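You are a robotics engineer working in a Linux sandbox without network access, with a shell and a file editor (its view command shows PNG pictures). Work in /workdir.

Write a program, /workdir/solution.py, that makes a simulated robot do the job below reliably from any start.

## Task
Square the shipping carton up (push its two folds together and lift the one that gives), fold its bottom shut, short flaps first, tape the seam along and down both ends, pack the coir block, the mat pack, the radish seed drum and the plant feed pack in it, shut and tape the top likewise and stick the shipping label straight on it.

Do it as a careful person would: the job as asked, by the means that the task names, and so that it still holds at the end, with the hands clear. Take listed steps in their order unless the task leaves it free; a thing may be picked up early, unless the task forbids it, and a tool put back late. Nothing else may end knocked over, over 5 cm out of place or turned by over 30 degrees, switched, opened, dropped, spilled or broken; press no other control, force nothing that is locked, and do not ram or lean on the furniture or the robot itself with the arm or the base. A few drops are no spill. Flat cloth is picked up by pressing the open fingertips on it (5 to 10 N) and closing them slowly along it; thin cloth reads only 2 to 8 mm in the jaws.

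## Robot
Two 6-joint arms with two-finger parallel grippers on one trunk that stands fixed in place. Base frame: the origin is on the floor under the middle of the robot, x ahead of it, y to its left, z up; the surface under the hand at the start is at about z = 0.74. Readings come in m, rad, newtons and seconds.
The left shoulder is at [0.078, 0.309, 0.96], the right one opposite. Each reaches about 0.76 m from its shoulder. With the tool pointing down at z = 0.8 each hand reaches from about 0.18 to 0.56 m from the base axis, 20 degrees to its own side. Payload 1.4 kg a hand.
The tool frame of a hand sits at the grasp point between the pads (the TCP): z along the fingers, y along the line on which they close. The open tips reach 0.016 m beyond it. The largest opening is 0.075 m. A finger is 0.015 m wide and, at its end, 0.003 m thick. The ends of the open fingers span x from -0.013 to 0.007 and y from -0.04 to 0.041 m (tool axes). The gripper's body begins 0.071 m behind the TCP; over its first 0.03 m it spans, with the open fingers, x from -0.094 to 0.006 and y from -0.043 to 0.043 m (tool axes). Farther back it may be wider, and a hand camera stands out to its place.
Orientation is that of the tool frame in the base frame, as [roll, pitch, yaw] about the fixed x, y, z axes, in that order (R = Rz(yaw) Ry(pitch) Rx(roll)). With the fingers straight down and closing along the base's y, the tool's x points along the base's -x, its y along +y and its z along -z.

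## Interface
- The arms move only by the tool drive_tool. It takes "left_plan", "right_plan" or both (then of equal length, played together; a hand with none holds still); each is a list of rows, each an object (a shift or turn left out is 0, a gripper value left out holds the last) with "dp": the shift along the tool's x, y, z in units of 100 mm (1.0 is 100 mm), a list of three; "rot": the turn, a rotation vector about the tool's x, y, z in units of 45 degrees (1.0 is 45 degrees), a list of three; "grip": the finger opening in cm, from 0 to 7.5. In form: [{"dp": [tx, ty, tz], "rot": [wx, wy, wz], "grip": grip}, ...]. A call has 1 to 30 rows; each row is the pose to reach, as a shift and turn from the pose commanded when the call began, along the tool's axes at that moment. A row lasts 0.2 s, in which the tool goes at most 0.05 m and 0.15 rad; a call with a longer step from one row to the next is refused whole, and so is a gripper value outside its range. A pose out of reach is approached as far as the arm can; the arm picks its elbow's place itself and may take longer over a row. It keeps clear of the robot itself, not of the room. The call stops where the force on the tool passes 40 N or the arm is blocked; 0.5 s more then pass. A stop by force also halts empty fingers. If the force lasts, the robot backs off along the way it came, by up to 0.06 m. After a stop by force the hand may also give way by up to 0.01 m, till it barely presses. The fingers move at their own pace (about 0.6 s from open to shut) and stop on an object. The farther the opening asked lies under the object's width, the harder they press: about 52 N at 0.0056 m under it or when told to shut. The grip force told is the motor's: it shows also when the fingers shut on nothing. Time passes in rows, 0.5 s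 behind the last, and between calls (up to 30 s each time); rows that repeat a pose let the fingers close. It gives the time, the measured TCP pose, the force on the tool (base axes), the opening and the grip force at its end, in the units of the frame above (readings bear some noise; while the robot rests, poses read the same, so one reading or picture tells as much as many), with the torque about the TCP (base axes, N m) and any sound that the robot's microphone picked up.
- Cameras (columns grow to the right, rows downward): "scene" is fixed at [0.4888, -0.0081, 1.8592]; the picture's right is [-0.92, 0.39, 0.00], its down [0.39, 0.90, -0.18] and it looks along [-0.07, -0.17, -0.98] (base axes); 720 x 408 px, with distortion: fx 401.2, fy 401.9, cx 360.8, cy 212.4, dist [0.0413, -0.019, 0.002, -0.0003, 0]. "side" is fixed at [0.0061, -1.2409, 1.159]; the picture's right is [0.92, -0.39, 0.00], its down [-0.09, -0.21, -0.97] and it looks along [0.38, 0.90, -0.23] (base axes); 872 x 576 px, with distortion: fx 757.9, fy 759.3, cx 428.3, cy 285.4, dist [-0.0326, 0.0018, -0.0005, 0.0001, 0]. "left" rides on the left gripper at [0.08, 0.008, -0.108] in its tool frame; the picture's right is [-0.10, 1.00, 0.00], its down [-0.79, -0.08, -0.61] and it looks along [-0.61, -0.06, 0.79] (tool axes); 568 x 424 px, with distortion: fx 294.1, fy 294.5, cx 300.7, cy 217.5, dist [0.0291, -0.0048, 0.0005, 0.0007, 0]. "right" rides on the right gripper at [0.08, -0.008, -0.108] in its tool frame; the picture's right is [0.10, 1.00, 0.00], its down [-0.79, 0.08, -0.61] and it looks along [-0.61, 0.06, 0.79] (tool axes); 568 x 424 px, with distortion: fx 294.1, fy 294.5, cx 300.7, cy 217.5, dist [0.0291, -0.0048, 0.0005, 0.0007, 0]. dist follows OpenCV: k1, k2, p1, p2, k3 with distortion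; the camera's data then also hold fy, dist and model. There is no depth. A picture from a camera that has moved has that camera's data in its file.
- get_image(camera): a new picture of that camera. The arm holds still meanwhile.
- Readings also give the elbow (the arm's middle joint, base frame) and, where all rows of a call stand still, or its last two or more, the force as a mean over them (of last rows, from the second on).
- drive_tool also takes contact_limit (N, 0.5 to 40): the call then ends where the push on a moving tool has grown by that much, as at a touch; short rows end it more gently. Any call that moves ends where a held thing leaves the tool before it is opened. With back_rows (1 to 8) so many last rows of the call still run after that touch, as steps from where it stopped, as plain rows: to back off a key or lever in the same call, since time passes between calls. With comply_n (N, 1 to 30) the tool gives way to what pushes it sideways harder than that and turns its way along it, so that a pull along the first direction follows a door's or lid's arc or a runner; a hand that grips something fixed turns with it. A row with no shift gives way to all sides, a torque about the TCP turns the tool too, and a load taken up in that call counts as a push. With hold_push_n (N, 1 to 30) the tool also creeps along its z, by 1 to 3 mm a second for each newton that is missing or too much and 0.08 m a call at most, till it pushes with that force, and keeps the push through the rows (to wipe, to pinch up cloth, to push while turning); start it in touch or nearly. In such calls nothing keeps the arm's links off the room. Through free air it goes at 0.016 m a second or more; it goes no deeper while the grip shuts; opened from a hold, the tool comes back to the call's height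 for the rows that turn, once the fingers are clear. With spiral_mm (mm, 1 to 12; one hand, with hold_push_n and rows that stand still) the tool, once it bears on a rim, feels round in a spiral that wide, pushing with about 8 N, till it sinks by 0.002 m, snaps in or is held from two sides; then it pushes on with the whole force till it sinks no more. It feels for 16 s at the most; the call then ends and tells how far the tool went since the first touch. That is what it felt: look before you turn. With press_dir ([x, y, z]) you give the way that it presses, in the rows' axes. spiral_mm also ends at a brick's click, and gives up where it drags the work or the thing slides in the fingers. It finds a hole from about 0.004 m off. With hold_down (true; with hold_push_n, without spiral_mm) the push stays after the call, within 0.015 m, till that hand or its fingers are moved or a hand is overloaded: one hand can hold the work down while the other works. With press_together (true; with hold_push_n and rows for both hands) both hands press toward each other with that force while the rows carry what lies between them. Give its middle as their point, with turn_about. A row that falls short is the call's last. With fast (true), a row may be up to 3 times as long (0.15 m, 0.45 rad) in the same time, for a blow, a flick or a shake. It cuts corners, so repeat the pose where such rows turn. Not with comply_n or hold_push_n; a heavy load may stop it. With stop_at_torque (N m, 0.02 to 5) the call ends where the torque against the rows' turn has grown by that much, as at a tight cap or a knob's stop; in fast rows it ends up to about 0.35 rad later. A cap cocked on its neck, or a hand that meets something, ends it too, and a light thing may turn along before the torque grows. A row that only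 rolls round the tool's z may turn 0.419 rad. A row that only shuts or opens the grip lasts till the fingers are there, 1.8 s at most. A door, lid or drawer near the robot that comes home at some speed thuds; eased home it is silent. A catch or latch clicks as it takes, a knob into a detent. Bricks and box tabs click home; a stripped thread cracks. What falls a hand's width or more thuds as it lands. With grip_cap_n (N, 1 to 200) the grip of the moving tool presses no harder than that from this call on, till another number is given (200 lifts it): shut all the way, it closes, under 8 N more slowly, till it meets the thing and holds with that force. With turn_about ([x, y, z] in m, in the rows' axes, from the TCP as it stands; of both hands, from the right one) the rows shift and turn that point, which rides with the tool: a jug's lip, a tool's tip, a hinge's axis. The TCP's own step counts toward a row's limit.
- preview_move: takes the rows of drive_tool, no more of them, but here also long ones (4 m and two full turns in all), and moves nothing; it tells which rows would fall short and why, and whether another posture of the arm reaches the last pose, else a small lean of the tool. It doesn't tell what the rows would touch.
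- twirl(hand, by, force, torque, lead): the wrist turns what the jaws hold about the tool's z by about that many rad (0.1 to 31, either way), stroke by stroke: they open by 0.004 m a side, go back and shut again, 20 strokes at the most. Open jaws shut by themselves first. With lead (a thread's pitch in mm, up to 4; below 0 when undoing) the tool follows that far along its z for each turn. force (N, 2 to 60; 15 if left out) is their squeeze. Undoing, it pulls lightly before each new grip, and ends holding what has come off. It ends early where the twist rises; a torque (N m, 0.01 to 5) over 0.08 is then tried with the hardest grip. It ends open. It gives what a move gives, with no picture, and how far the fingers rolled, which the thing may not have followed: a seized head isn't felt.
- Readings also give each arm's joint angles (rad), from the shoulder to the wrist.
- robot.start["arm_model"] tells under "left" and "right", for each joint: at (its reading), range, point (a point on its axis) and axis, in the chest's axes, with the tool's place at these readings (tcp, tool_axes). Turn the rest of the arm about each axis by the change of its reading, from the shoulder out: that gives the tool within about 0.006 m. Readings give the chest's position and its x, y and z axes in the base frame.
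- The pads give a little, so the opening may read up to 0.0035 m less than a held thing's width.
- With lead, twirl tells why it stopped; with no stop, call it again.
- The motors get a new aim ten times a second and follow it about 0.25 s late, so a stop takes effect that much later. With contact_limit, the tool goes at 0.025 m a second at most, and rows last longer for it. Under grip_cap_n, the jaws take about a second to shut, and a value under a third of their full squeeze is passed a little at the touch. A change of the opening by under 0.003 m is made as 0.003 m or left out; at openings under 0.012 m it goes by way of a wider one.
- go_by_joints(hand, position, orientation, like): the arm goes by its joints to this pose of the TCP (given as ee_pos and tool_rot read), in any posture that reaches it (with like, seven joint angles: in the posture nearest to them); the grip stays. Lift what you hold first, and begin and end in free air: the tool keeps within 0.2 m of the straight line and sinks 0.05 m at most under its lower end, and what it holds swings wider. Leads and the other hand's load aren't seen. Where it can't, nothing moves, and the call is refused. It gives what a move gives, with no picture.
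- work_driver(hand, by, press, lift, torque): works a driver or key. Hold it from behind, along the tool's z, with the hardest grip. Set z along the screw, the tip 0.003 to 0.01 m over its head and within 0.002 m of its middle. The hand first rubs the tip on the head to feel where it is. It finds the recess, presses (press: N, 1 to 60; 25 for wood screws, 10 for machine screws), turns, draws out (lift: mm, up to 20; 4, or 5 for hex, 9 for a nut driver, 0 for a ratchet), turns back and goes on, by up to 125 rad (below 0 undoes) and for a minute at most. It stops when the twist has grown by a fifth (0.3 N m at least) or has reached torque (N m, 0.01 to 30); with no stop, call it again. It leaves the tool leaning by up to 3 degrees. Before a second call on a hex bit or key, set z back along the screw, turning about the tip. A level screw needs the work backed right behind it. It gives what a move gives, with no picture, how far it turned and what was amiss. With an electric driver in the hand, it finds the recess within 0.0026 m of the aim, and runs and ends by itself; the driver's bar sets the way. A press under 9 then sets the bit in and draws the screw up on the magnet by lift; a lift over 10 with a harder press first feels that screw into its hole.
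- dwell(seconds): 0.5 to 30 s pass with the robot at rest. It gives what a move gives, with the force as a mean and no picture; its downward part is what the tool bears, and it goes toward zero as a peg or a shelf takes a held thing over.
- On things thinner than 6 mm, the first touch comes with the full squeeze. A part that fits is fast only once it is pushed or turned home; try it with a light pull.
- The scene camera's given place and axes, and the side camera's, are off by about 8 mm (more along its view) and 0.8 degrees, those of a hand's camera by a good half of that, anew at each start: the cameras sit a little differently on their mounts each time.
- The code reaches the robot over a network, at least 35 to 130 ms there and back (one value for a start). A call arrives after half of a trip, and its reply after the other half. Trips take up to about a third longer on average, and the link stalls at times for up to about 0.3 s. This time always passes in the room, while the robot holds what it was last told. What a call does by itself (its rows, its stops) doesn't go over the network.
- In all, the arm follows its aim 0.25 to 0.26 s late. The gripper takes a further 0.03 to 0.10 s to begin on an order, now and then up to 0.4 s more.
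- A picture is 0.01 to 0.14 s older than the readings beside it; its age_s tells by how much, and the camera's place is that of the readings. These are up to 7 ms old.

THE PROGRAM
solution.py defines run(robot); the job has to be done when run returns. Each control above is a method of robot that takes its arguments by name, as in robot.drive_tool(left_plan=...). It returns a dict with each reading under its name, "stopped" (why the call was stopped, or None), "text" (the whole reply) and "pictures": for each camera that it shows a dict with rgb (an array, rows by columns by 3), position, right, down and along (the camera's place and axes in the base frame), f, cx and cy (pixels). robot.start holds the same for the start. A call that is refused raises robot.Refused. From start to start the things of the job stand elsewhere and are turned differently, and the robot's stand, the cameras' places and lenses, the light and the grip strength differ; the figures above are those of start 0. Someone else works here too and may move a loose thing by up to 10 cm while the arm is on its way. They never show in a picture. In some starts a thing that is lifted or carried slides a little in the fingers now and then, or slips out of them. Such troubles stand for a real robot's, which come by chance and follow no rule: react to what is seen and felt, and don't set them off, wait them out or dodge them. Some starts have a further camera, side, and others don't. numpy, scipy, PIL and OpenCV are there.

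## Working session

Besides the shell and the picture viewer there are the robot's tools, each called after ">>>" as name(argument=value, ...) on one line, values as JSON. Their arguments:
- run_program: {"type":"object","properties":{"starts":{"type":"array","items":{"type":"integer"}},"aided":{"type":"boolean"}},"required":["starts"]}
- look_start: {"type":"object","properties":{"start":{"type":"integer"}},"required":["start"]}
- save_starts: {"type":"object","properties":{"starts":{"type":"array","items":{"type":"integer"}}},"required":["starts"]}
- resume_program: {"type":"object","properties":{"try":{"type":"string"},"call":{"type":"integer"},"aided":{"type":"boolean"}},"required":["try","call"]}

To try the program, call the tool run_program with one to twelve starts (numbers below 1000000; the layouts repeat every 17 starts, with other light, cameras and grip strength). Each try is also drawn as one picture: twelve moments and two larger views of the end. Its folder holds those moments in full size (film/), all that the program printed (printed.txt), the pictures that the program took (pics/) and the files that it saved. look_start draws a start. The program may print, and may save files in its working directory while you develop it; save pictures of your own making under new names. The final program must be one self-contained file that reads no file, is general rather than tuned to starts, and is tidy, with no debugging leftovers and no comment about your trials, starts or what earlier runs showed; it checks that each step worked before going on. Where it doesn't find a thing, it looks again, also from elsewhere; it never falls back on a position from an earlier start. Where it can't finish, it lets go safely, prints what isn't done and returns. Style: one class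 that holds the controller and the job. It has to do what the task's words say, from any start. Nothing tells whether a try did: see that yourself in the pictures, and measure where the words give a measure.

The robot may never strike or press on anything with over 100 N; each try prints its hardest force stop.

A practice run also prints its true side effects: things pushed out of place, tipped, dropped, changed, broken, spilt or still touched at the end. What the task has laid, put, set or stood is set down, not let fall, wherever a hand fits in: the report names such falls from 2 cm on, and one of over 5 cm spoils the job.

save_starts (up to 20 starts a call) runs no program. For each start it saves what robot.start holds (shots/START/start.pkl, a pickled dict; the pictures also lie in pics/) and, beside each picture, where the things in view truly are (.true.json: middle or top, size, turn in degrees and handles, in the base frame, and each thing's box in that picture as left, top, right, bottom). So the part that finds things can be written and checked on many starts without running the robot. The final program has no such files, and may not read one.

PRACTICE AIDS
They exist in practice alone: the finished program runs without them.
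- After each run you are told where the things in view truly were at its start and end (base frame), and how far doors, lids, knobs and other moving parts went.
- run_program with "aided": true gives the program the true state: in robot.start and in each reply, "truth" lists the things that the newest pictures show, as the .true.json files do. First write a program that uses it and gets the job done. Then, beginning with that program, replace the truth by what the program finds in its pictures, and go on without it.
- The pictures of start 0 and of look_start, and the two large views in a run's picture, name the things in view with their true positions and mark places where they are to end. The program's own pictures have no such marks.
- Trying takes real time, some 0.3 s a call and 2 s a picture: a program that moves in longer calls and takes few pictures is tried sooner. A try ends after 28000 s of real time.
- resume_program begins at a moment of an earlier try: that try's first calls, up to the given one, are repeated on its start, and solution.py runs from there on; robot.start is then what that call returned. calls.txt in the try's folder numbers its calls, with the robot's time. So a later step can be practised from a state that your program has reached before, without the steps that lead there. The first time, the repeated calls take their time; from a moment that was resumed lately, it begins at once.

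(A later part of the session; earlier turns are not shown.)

```bash
cd /workdir && python3 - <<'E'
p='src/25_looks.py'; s=open(p).read()
a=s.index('COLOURS ='); b=s.index('def rim')
s=s[:a]+'''COLOURS = {"table": ((-0.8, 0.22), (-0.13, 0.15), (-0.13, 0.2)), "white": ((0.17, 9), (-0.15, 0.3), (-0.2, 0.35)),
           "dark": ((-9, -0.3), (-0.2, 0.5), (-0.1, 0.8)), "card": ((-2, 0.8), (0.17, 1.2), (-1.5, -0.1)),
           "brown": ((-9, -0.1), (0.2, 1.4), (-0.9, 0.25)), "red": ((-9, 0.6), (0.6, 9), (0.1, 9)),
           "yellow": ((-0.6, 9), (-0.1, 0.45), (-9, -0.38)), "green": ((-9, 0), (-9, -0.12), (-9, 0.1)),
           "orange": ((-0.8, 0.8), (0.33, 1.2), (-9, -0.35))}


'''+s[b:]
s=s.replace("best = poses[np.argsort(-likeness(views, looks, poses)[0])[:kept]]","best = poses[np.argsort(-likeness(views, looks, poses)[0] * allowed(poses[:, :3]))[:kept]]")
s=s.replace("(5, -0.09","(4.95, -0.09")
open(p,'w').write(s)
p='src/20_vision.py'; s=open(p).read()
s=s.replace("np.stack([green, red - green","np.stack([red, red - green")
open(p,'w').write(s)
p='off.py'; s=open(p).read()
a=s.index("    for m in (n+17"); b=s.index("    s.robot=Record")
s=s[:a]+s[b:]
open(p,'w').write(s)
p='a.py'; s=open(p).read()
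s=s.replace("scene(n%17)","scene(n)").replace("solid(changed(t,kind=m)))","solid(changed(t,kind=m))[:1],-.008)")
s=s.replace("            o+=f' {k[:3]} {f.score","            if f.seen>.8 and (f.score<.72 or e>45): o+=f' {k[:3]} {f.score")
s=s.replace("    print(n,o,'%.0fs'%(time.time()-t0));","    t=F['table']; print(n,n%17,t.p[:2].round(2),'%.0f'%wrap(heading(t.R[:,0]),180),o); FF[n]=F;").replace("ST={}","ST={};FF={}")
s+="pickle.dump(FF,open('/tmp/ff.pk','wb'))\n"
open(p,'w').write(s)
E
python3 a.py $(for k in $(seq 0 16); do seq $k 17 53; done)
```

```text
0 0 [ 0.42 -0.22] 32  tab 67/89 gun 68
17 0 [ 0.59 -0.13] 1 
34 0 [ 0.6  -0.14] 1 
51 0 [ 0.6  -0.14] 2  pla 64 !611
1 1 [0.64 0.03] 14  mat 65 !264
18 1 [0.65 0.06] 16 
35 1 [ 0.48 -0.43] -32 
52 1 [0.67 0.02] 14  mat 65 !290
2 2 [ 0.52 -0.06] 12  coi 54/84 !114 mat 79 !701
19 2 [ 0.38 -0.07] 6  mat 64 !339 rad 63 !892
36 2 [ 0.5  -0.05] 12  coi 47 !194 mat 81 !772
53 2 [ 0.53 -0.04] 3  tab 70/82 mat 79 !766 rad 74 !818
3 3 [ 0.42 -0.24] 36 
20 3 [ 0.35 -0.01] -60 
37 3 [ 0.53 -0.04] 9 
4 4 [ 0.64 -0.22] -9  gun 15 pla 56 !698
21 4 [ 0.6  -0.22] -9  pla 60 !175
38 4 [ 0.61 -0.23] -10  pla 58 !198
5 5 [ 0.56 -0.08] -3 
22 5 [ 0.57 -0.09] -3 
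39 5 [ 0.59 -0.07] -2 
6 6 [ 0.7  -0.03] 9  rad 67 !740
23 6 [0.55 0.02] 9  fee 62 !479 coi 63 !295 mat 79 !395
40 6 [ 0.68 -0.07] 9  coi 70
7 7 [ 0.54 -0.07] -2  fee 77 !490 mat 79 !527 pla 56 !181
24 7 [ 0.37 -0.05] -35  fee 65 !544 pla 57 !197
41 7 [ 0.41 -0.09] -56  fee 72 !537 mat 80 !273 rad 70 !823 pla 57 !551
8 8 [0.46 0.11] 76 
25 8 [0.34 0.29] -13 
42 8 [0.45 0.25] 31  gun 66
9 9 [0.64 0.17] 14  mat 82 !548
26 9 [0.65 0.15] 14  mat 59 !528
43 9 [0.55 0.12] 15 
10 10 [0.58 0.07] 6 
27 10 [0.59 0.05] 8  mat 55 !626
44 10 [0.59 0.02] 6 
11 11 [ 0.65 -0.26] -12 
28 11 [ 0.51 -0.12] -12  rad 68 !516 pla 50 !285
45 11 [ 0.64 -0.28] -12 
12 12 [0.43 0.01] -30 
29 12 [ 0.59 -0.09] 2  fee 58 !496
46 12 [ 0.58 -0.08] 2  fee 60
13 13 [ 0.57 -0.04] -5 
30 13 [0.41 0.04] -31  rad 75 !630
47 13 [ 0.56 -0.06] -6  fee 69 !518
14 14 [ 0.51 -0.07] -7  pla 64 !296
31 14 [ 0.51 -0.08] -8  mat 59 !200 rad 59 !888
48 14 [ 0.53 -0.07] -8 
15 15 [0.67 0.12] 10 
32 15 [ 0.55 -0.38] -34 
49 15 [ 0.59 -0.39] -34  gun 15 !596
16 16 [0.57 0.03] 5  fee 59 !399
33 16 [0.41 0.1 ] -26  rad 46 !361
50 16 [0.58 0.02] 5 
('leaflet', 0, 'white') [ 0.18  0.01 -0.  ] [0.51 0.14 0.07]
('carton', 0, 'card') [ 0.18  0.27 -0.31] [ 0.23  0.36 -0.29]
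('feeder', 0, 'white') [-1.48  0.02 -0.04] [0.77 0.3  0.38]
('feeder', 2, 'dark') [-1.5   0.02  0.06] [-0.52  0.31  0.42]
('gun', 0, 'green') [-0.86 -0.41 -0.26] [-0.35 -0.17 -0.11]
('gun', 1, 'green') [-0.74 -0.52 -0.34] [-0.25 -0.21 -0.16]
('gun', 2, 'orange') [ 0.14  0.32 -0.9 ] [ 0.34  0.57 -0.31]
('coir block', 0, 'brown') [-0.55  0.21 -0.32] [ 0.21  0.49 -0.11]
('coir block', 1, 'white') [ 0.34  0.08 -0.09] [0.66 0.21 0.07]
('mat pack', 0, 'white') [ 0.2   0.03 -0.06] [0.65 0.14 0.1 ]
('mat pack', 1, 'white green') [-0.04 -0.02 -0.11] [0.58 0.14 0.1 ]
('radish seed drum', 0, 'red') [-1.66  0.56  0.22] [0.28 1.3  0.55]
('plant feed pack', 0, 'yellow') [-0.48  0.07 -1.12] [ 0.54  0.43 -0.38]
('plant feed pack', 1, 'yellow orange') [-0.53  0.11 -0.82] [ 0.42  0.42 -0.38]
```

```bash
cd /workdir && cat > b.py <<'E'
from off import *
FF=pickle.load(open('/tmp/ff.pk','rb')); ims=[]
for n in map(int,sys.argv[1:]):
    s=shot(n); v=s.first_views[2]
    y,x=np.meshgrid(np.linspace(.85,-.95,330),np.linspace(1.1,-.1,220))
    im=sample(v.rgb,project(v,np.stack([x,y,0*x+.745],-1))).copy()
    for k,f in FF[n].items():
        if f.score: P=f.p+LOOKS[k][0][1][-24:]@f.R.T; P=on_level(v,project(v,P),.745); dots(im,np.c_[.85-P[:,1],1.1-P[:,0]]*183,(255,0,0) if k!='table' else (0,255,255),1.5 if k=='table' else .4)
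    ims.append(text(im,n))
mont(ims,4,330)
E
python3 b.py 0 35 19 3 20 23 24 41 8 25 28 12 30 33 49 53
```

```text
(no output)
```

View /workdir/v/a.png

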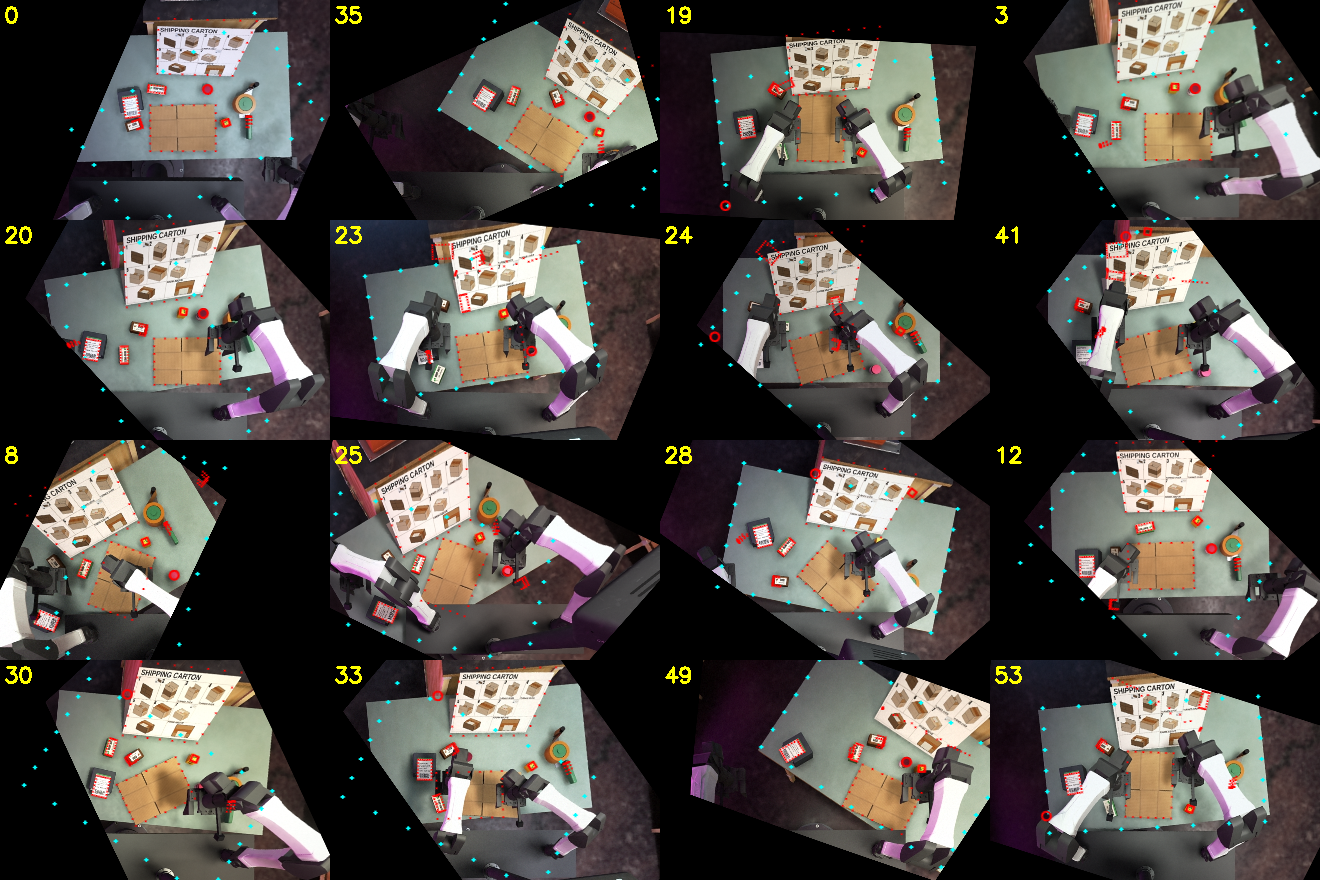

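```bash
cd /workdir && python3 - <<'E'
p='src/25_looks.py'; s=open(p).read()
a=s.index('# Bounds on'); b=s.index('def rim')
s=s[:a]+'''# A pixel has a colour if all its terms are positive; light, red and blue are its tints relative to the table's.
COLOURS = {"table": lambda light, red, blue: (light + 0.7, 0.22 - light, 0.14 - abs(red), 0.16 - abs(blue - 0.03)),
           "white": lambda light, red, blue: (light - 0.15, 0.22 - abs(red - 0.1), 0.25 - abs(blue - 0.05)),
           "dark": lambda light, red, blue: (-0.3 - light, 0.35 - abs(red - 0.15), blue + 0.1),
           "card": lambda light, red, blue: (red - blue - 0.28, red - 0.1, light + 1.6),
           "brown": lambda light, red, blue: (-0.05 - light, red - blue - 0.25, red - 0.1),
           "red": lambda light, red, blue: (red - 0.4, blue - 0.05, red - blue - 0.15),
           "yellow": lambda light, red, blue: (light + 0.6, red - blue - 0.35, -0.15 - blue - 1.3 * red, red + 0.1),
           "green": lambda light, red, blue: (-light, -0.09 - red, 0.1 - blue),
           "orange": lambda light, red, blue: (light + 0.8, red - 0.2, red - blue - 0.5)}


'''+s[b:]
s=s.replace('''                 ("-white", rim(0.108, 0.064, 0.028))],''','''                 ("table green card", rim(0.108, 0.064, 0.028))],''')
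s=s.replace('''        bounds = [np.float32(COLOURS[name]).T for name in colour.strip("-").split()]
        inside = np.max([np.minimum(view.tints - low, high - view.tints).min(-1) for low, high in bounds], 0)
''','''        inside = np.max([np.min(COLOURS[name](*cv2.split(view.tints)), 0) for name in colour.strip("-").split()], 0)
''')
s=s.replace('''("dark", rim(0.112, 0.114, 0.075)[7:])],''','''("dark", rim(0.112, 0.114, 0.075)[7:]), ("-green", rim(0.09, 0.05, 0.075, at=-0.03))],''').replace(''', ("-green", rim(0.09, 0.05, 0.075, at=-0.03))''',''', ("white", rim(0.03, 0.04, 0.075, at=-0.015))''')
s=s.replace('''def colour_map''','''def without(view, boxes):
    """The view with the pixels of boxes left out."""
    mask = view.open.copy()
    for box in boxes:
        points = box.centre + (np.column_stack(grid(*[np.linspace(-1, 1, 7)] * 3)) * (box.half + 0.004)) @ box.axes.T
        points = points[unit(points - view.p) @ view.R[:, 2] > 0.4]
        if len(points):
            cv2.fillConvexPoly(mask, cv2.convexHull(project(view, points).astype(np.int32)), 0)
    return changed(view, open=mask, maps={})


def colour_map''')
s=s.replace('''        best = poses[np.argsort(-likeness(views, looks, poses)[0] * allowed(poses[:, :3]))[:kept]]
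''','''        score, seen = likeness(views, looks, poses)
        order = np.argsort(-score * allowed(poses[:, :3]))
        best = poses[order[:kept]]
''').replace('''    best = poses[np.argsort(-likeness(views, looks, poses)[0])[:1]]
    (score,), (seen,) = likeness(views, looks, best)
    return Record(p=best[0, :3], R=rot(Z, best[0, 3]), score=score, seen=seen)''','''    return Record(p=best[0, :3], R=rot(Z, best[0, 3]), score=score[order[0]], seen=seen[order[0]])''').replace("0.0006, 8), (24, 12, 8, 4, 4, 4, 4, 4)","0.0004, 9), (24, 12, 8, 4, 4, 4, 4, 4, 1)")
open(p,'w').write(s)
p='src/40_look.py'; s=open(p).read()
s=s.replace("""        view.tints, view.maps = relative_tints(view, self.table_z), {}
        return view
""","""        view = without(view, ROBOT_BODY[:1])
        return changed(view, tints=relative_tints(view, self.table_z))
""")
open(p,'w').write(s)
E
cat > a.py <<'E'
from off import *
FF={};SC={}
for n in map(int,sys.argv[1:]):
    s=shot(n); v=s.first_views[2]; g=scene(n); F=FF[n]={}
    for k in ['leaflet','carton','table','feeder','gun',*GOODS]:
        allowed=lambda p:(np.abs((p-F['table'].p)@F['table'].R)[:,:2]<TABLE/2).all(1) if 'table' in F else p[:,0]>0
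        w=without(v,[b for m,t in F.items() if t.score>.7 and m in ('leaflet','feeder','gun')+('carton',)*(k=='table') for b in solid(changed(t,kind=m,angle=2,flaps={}))])
        f=F[k]=search([w],LOOKS[k],g.table_z+{'gun':.029,'carton':.008}.get(k,0),allowed)
        if f.score and (f.seen>.75 or k in('table','leaflet')):
            e=norm((f.p-g.things[k].p)[:2])*1000 if k in g.things else -1
            if k=='table': e=99*(abs(wrap(heading(f.R[:,0])-heading(F['leaflet'].R[:,0]),180))>12 or abs((F['leaflet'].p-f.p)@F['leaflet'].R[:,0]-.11)>.08)
            SC.setdefault(k,[]).append((round(f.score*100),n,'T' if 0<=e<50 else '?' if e<0 else 'F'))
for k,a in SC.items():
    f=lambda c:[f'{x[0]}@{x[1]}' for x in sorted(a) if x[2]==c]
    print(k[:8],len(f('T')),'true',*f('T')[:4],'| unk',len(f('?')),*f('?')[:4],'| false',*f('F')[::-1][:5])
pickle.dump(FF,open('/tmp/ff.pk','wb'))
E
python3 a.py $(seq 0 53)
```

```text
leaflet 0 true | unk 54 68@42 73@36 74@4 76@2 | false
carton 32 true 83@18 83@21 84@6 84@39 | unk 3 82@38 88@4 91@35 | false 74@33
table 41 true 58@10 60@1 62@35 63@34 | unk 0 | false 79@19 74@49 72@23 71@53 68@38
feeder 14 true 79@9 91@12 95@18 98@5 | unk 17 61@8 91@33 92@53 98@38 | false 66@23 65@27
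gun 8 true 80@47 85@11 90@0 94@34 | unk 25 84@42 88@1 88@13 88@14 | false
coir blo 38 true 74@40 75@34 76@7 76@13 | unk 0 | false 65@23 52@36
mat pack 36 true 69@40 74@5 78@22 79@1 | unk 0 | false 86@42 83@49 82@53 80@7 79@24
radish s 38 true 88@44 89@14 92@7 93@20 | unk 0 | false 77@6 76@25 73@30 69@41 68@33
plant fe 39 true 76@45 80@11 81@6 83@22 | unk 0 | false
```

```bash
cd /workdir && cat > c.py <<'E'
from off import *
FF=pickle.load(open('/tmp/ff.pk','rb')); ims=[]
for a in sys.argv[1:]:
    k,n=a.split('@'); n=int(n); k=[x for x in LOOKS if x.startswith(k)][0]; f=FF[n][k]; v=shot(n).first_views[2]
    c=project(v,f.p); h=int(max(30,np.abs(project(v,f.p+LOOKS[k][0][1]@f.R.T)-c).max()*1.2))
    im=cv2.resize(cv2.getRectSubPix(v.rgb,(2*h,2*h),tuple(c)),(220,220),interpolation=cv2.INTER_CUBIC)
    dots(im,(project(v,f.p+LOOKS[k][0][1]@f.R.T)-c)*110/h+110,(0,255,255),1); ims.append(text(im,a))
mont(ims,6,220)
E
python3 c.py mat@42 mat@49 mat@53 mat@7 mat@40 mat@5 rad@6 rad@25 rad@30 ta@19 ta@49 ta@23
```

```text
(no output)
```

View /workdir/v/a.png

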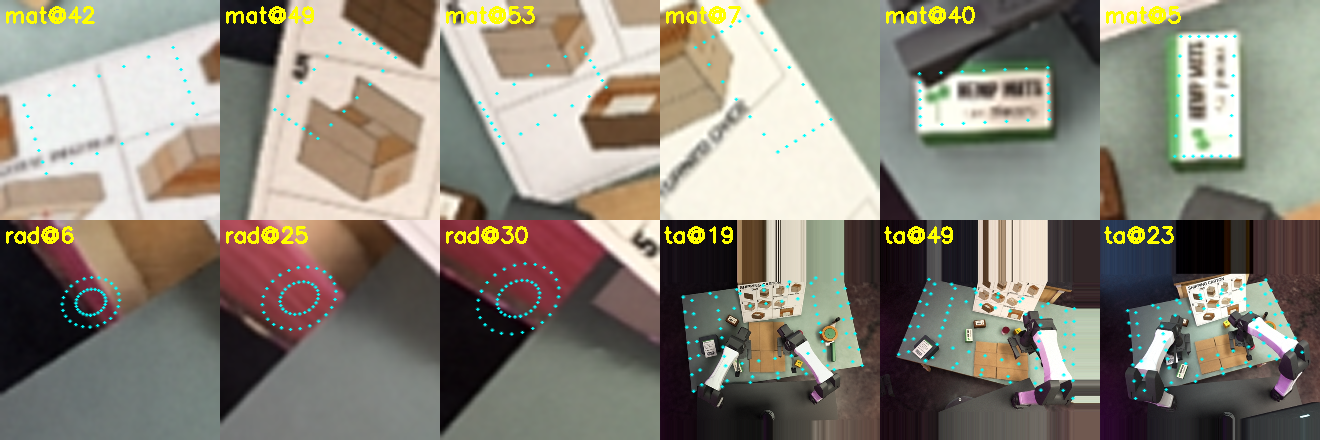

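```bash
cd /workdir && sed -i "s/get(k,0),allowed)/get(k,0),allowed,range(-60,61,8) if k in('leaflet','table') else range(0,360,15))/; s/<TABLE\/2)/<TABLE\/2-.03)/; s/t.score>.7/t.score>.6/" a.py && python3 a.py $(seq 0 53) && python3 - <<'E'
from off import *
FF=pickle.load(open('/tmp/ff.pk','rb'))
for n in range(54):
    F=FF[n];t=F['table'];l=F['leaflet']
    if n<17 or norm(t.p-FF[n%17]['table'].p)>.07: print(n,*[f"{k[:3]} {F[k].p[0]:.2f},{F[k].p[1]:.2f},{wrap(heading(F[k].R[:,0]),180 if k=='carton' else 360):.0f}" for k in ('table','leaflet','carton','feeder','gun') if F[k].score>.57 and (F[k].seen>.75 or k in 'table leaflet carton')])
E
```

```text
leaflet 0 true | unk 54 67@2 68@36 68@42 71@49 | false
carton 33 true 83@18 83@21 84@6 84@39 | unk 2 88@4 91@35 | false 74@33
table 50 true 57@36 58@2 58@10 60@1 | unk 0 | false 65@33 59@41 58@8 57@25
feeder 14 true 79@9 91@12 95@18 98@5 | unk 16 91@33 92@53 98@38 99@11 | false 65@27
gun 8 true 80@47 85@11 90@0 94@34 | unk 25 84@42 88@1 88@13 88@14 | false
coir blo 39 true 74@40 76@7 76@13 76@34 | unk 0 | false 47@2
mat pack 37 true 69@40 70@42 74@5 78@22 | unk 0 | false 60@7 59@41 58@19
radish s 39 true 84@27 88@44 92@7 93@20 | unk 0 | false 76@25 70@33 62@36 61@2 55@53
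plant fe 40 true 76@49 79@45 80@11 81@6 | unk 0 | false
0 tab 0.57,-0.18,1 lea 0.69,-0.21,-2 car 0.40,-0.15,-87 fee 0.54,0.13,9 gun 0.41,-0.50,1
1 tab 0.65,0.05,15 lea 0.78,0.06,14 car 0.48,-0.00,-75 gun 0.56,-0.41,19
2 tab 0.56,-0.05,15 lea 0.62,-0.09,7 car 0.41,-0.03,-4
3 tab 0.56,-0.05,10 lea 0.68,-0.05,8 car 0.35,-0.17,-90 fee 0.42,0.33,-11
4 tab 0.64,-0.22,-9 lea 0.75,-0.35,-13 car 0.44,-0.20,72 fee 0.61,0.22,6
5 tab 0.56,-0.08,-2 lea 0.67,-0.11,-2 car 0.39,-0.07,87 fee 0.43,0.31,-3 gun 0.34,-0.48,1
6 tab 0.70,-0.03,9 lea 0.78,-0.13,14 car 0.52,-0.09,-81 fee 0.52,0.26,9 gun 0.55,-0.53,25
7 tab 0.53,-0.07,-1 lea 0.60,0.01,7 car 0.34,-0.05,-73
8 tab 0.44,0.22,52 lea 0.55,0.27,29 car 0.33,0.18,-20 gun 0.58,-0.08,31
9 tab 0.64,0.17,14 lea 0.74,0.24,11 car 0.52,0.27,37 fee 0.40,0.55,8 gun 0.60,-0.27,13
10 tab 0.57,0.17,6 lea 0.69,0.06,7 car 0.48,-0.01,-65
11 tab 0.65,-0.26,-12 lea 0.75,-0.30,-11 car 0.48,-0.26,48 fee 0.72,0.15,15 gun 0.34,-0.69,19
12 tab 0.59,-0.08,1 lea 0.72,-0.10,1 car 0.41,-0.08,-89 fee 0.43,0.30,1 gun 0.39,-0.49,6
13 tab 0.57,-0.04,-5 lea 0.71,-0.03,-4 car 0.43,0.08,27 gun 0.29,-0.40,-9
14 tab 0.51,-0.07,-7 lea 0.63,-0.12,-5 car 0.43,-0.12,-87 fee 0.42,0.36,-10 gun 0.28,-0.51,13
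15 tab 0.67,0.12,10 lea 0.81,0.11,10 car 0.49,-0.02,-70 gun 0.62,-0.30,19
16 tab 0.58,0.03,5 lea 0.70,-0.02,-0 car 0.36,-0.02,87 gun 0.47,-0.45,21
23 tab 0.55,0.04,9 lea 0.63,-0.07,14 car 0.37,-0.03,-81
25 lea 0.56,0.27,29 car 0.35,0.18,-21
27 tab 0.59,0.05,8 lea 0.69,0.07,8 car 0.49,-0.00,-66 fee 0.25,0.23,-178 gun 0.48,-0.38,-2
28 tab 0.51,-0.12,-12 lea 0.60,-0.15,-10 car 0.33,-0.11,50 fee 0.57,0.30,14
32 tab 0.55,-0.38,-34 lea 0.63,-0.48,-32 car 0.33,-0.36,67 fee 0.57,0.09,-60
33 tab 0.71,0.06,5 lea 0.69,-0.01,0 car 1.32,0.03,4 fee 0.51,0.34,-2 gun 0.48,-0.44,22
35 tab 0.47,-0.42,-33 lea 0.57,-0.49,-32 car 0.34,-0.33,61 fee 0.56,-0.02,-33
41 tab 0.41,-0.09,-56 lea 0.61,0.00,8 car 0.36,-0.04,-76
44 tab 0.59,0.01,6 lea 0.70,0.03,6 car 0.49,-0.04,-66 gun 0.47,-0.43,-4
49 tab 0.59,-0.39,-34 lea 0.67,-0.50,-34 car 0.34,-0.36,64 fee 0.59,0.10,-60
```

```bash
cd /workdir && cp a.py det.py && cat > a.py <<'E'
from off import *
Dev.rate=Packer.rate
s=scene(5); s.things={}
def standing(x,y,yaw,end):
    return Record(kind='carton',angle=90,flaps={(w,e):90 for w in WALLS for e in ((-1,1) if end>0 else (-1,))},p=vec(x,y,s.table_z+HEIGHT/2+(CARD if end>0 else FLAP)),R=rot(Z,yaw)@rot(X,90*end))
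Ys=np.arange(.15,-.26,-.05)
print('     ',*['%9.2f'%y for y in Ys])
for x in np.arange(.52,.31,-.03):
    o=[]
    for y in Ys:
        ok=[]
        for yaw in range(-80,31,5):
            W=[]
            for end in (-1,1):
                s.things['carton']=standing(x,y,yaw,end)
                W+=[s.gun_at((.14,0,0),-5),s.gun_at((.14,0,-.05),-5),s.gun_at((-.15,0,-.047),38)]+[s.gun_at(t[0],t[3]) for t in map(tape_track,(-.1,0,.1,.135,.172))]
            q,room=true_inverse(np.array([w.p for w in W]),np.array([w.R for w in W]),'right',np.zeros(13))
            g=WORKING_GRASP; s.arms['right'].held=np.c_[(GUN_BALLS[:, :3] - g.p) @ g.R, GUN_BALLS[:, 3]]
            if room.min()>.1 and s.clearance('right',s.balls('right',q,.02),('table',),('carton','arm')).min()>.005: ok.append(yaw)
        o.append('%4d..%3d'%(min(ok),max(ok)) if ok else '    -    ')
    print('%.2f '%x,*o)
E
python3 a.py
```

```text
           0.15      0.10      0.05     -0.00     -0.05     -0.10     -0.15     -0.20     -0.25
0.52   -45..-45  -50..-40  -60..-40  -70..-40  -75..-40  -80..-40  -80..-40  -80..-45  -80..-50
0.49   -45..-40  -55..-35  -60..-35  -70..-30  -80..-30  -80..-35  -80..-35  -80..-40  -80..-45
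0.46   -40..-35  -55..-30  -65..-25  -70..-25  -80..-25  -80..-25  -80..-35  -80..-40  -80..-50
0.43   -25..-25  -45..-25  -65..-20  -75..-20  -80..-20  -80..-25  -80..-35  -80..-45  -80..-50
0.40      -         -      -55..-15  -75..-10  -80..-20  -80..-25  -80..-35  -80..-45  -80..-55
0.37      -         -         -      -70..-60  -80..-65  -80..-65  -80..-35  -80..-45  -80..-55
0.34      -         -         -         -      -80..-70  -80..-70  -80..-70  -80..-75  -80..-50
0.31      -         -         -         -      -80..-80  -80..-80  -80..-80  -80..-80  -80..-80
```

```bash
cd /workdir && ls && wc -l src/*.py
```

```text
L
a.py
b.py
base.py
c.py
col.py
ctl.py
det.py
dev.py
dry.py
j1.py
j2.py
j3.py
j4.py
j5.py
last
lib.py
mk
mont.py
off.py
old
pics
rs
runs
shots
show
solution.py
src
st.py
st_gun.py
st_t1.py
start0
tl
v
viz.py
  216 src/00_geometry.py
   82 src/10_shapes.py
  113 src/20_vision.py
  113 src/25_looks.py
  268 src/30_control.py
  132 src/40_look.py
  196 src/60_carton.py
  105 src/70_tape.py
   96 src/75_goods.py
   70 src/78_label.py
 1391 total
```

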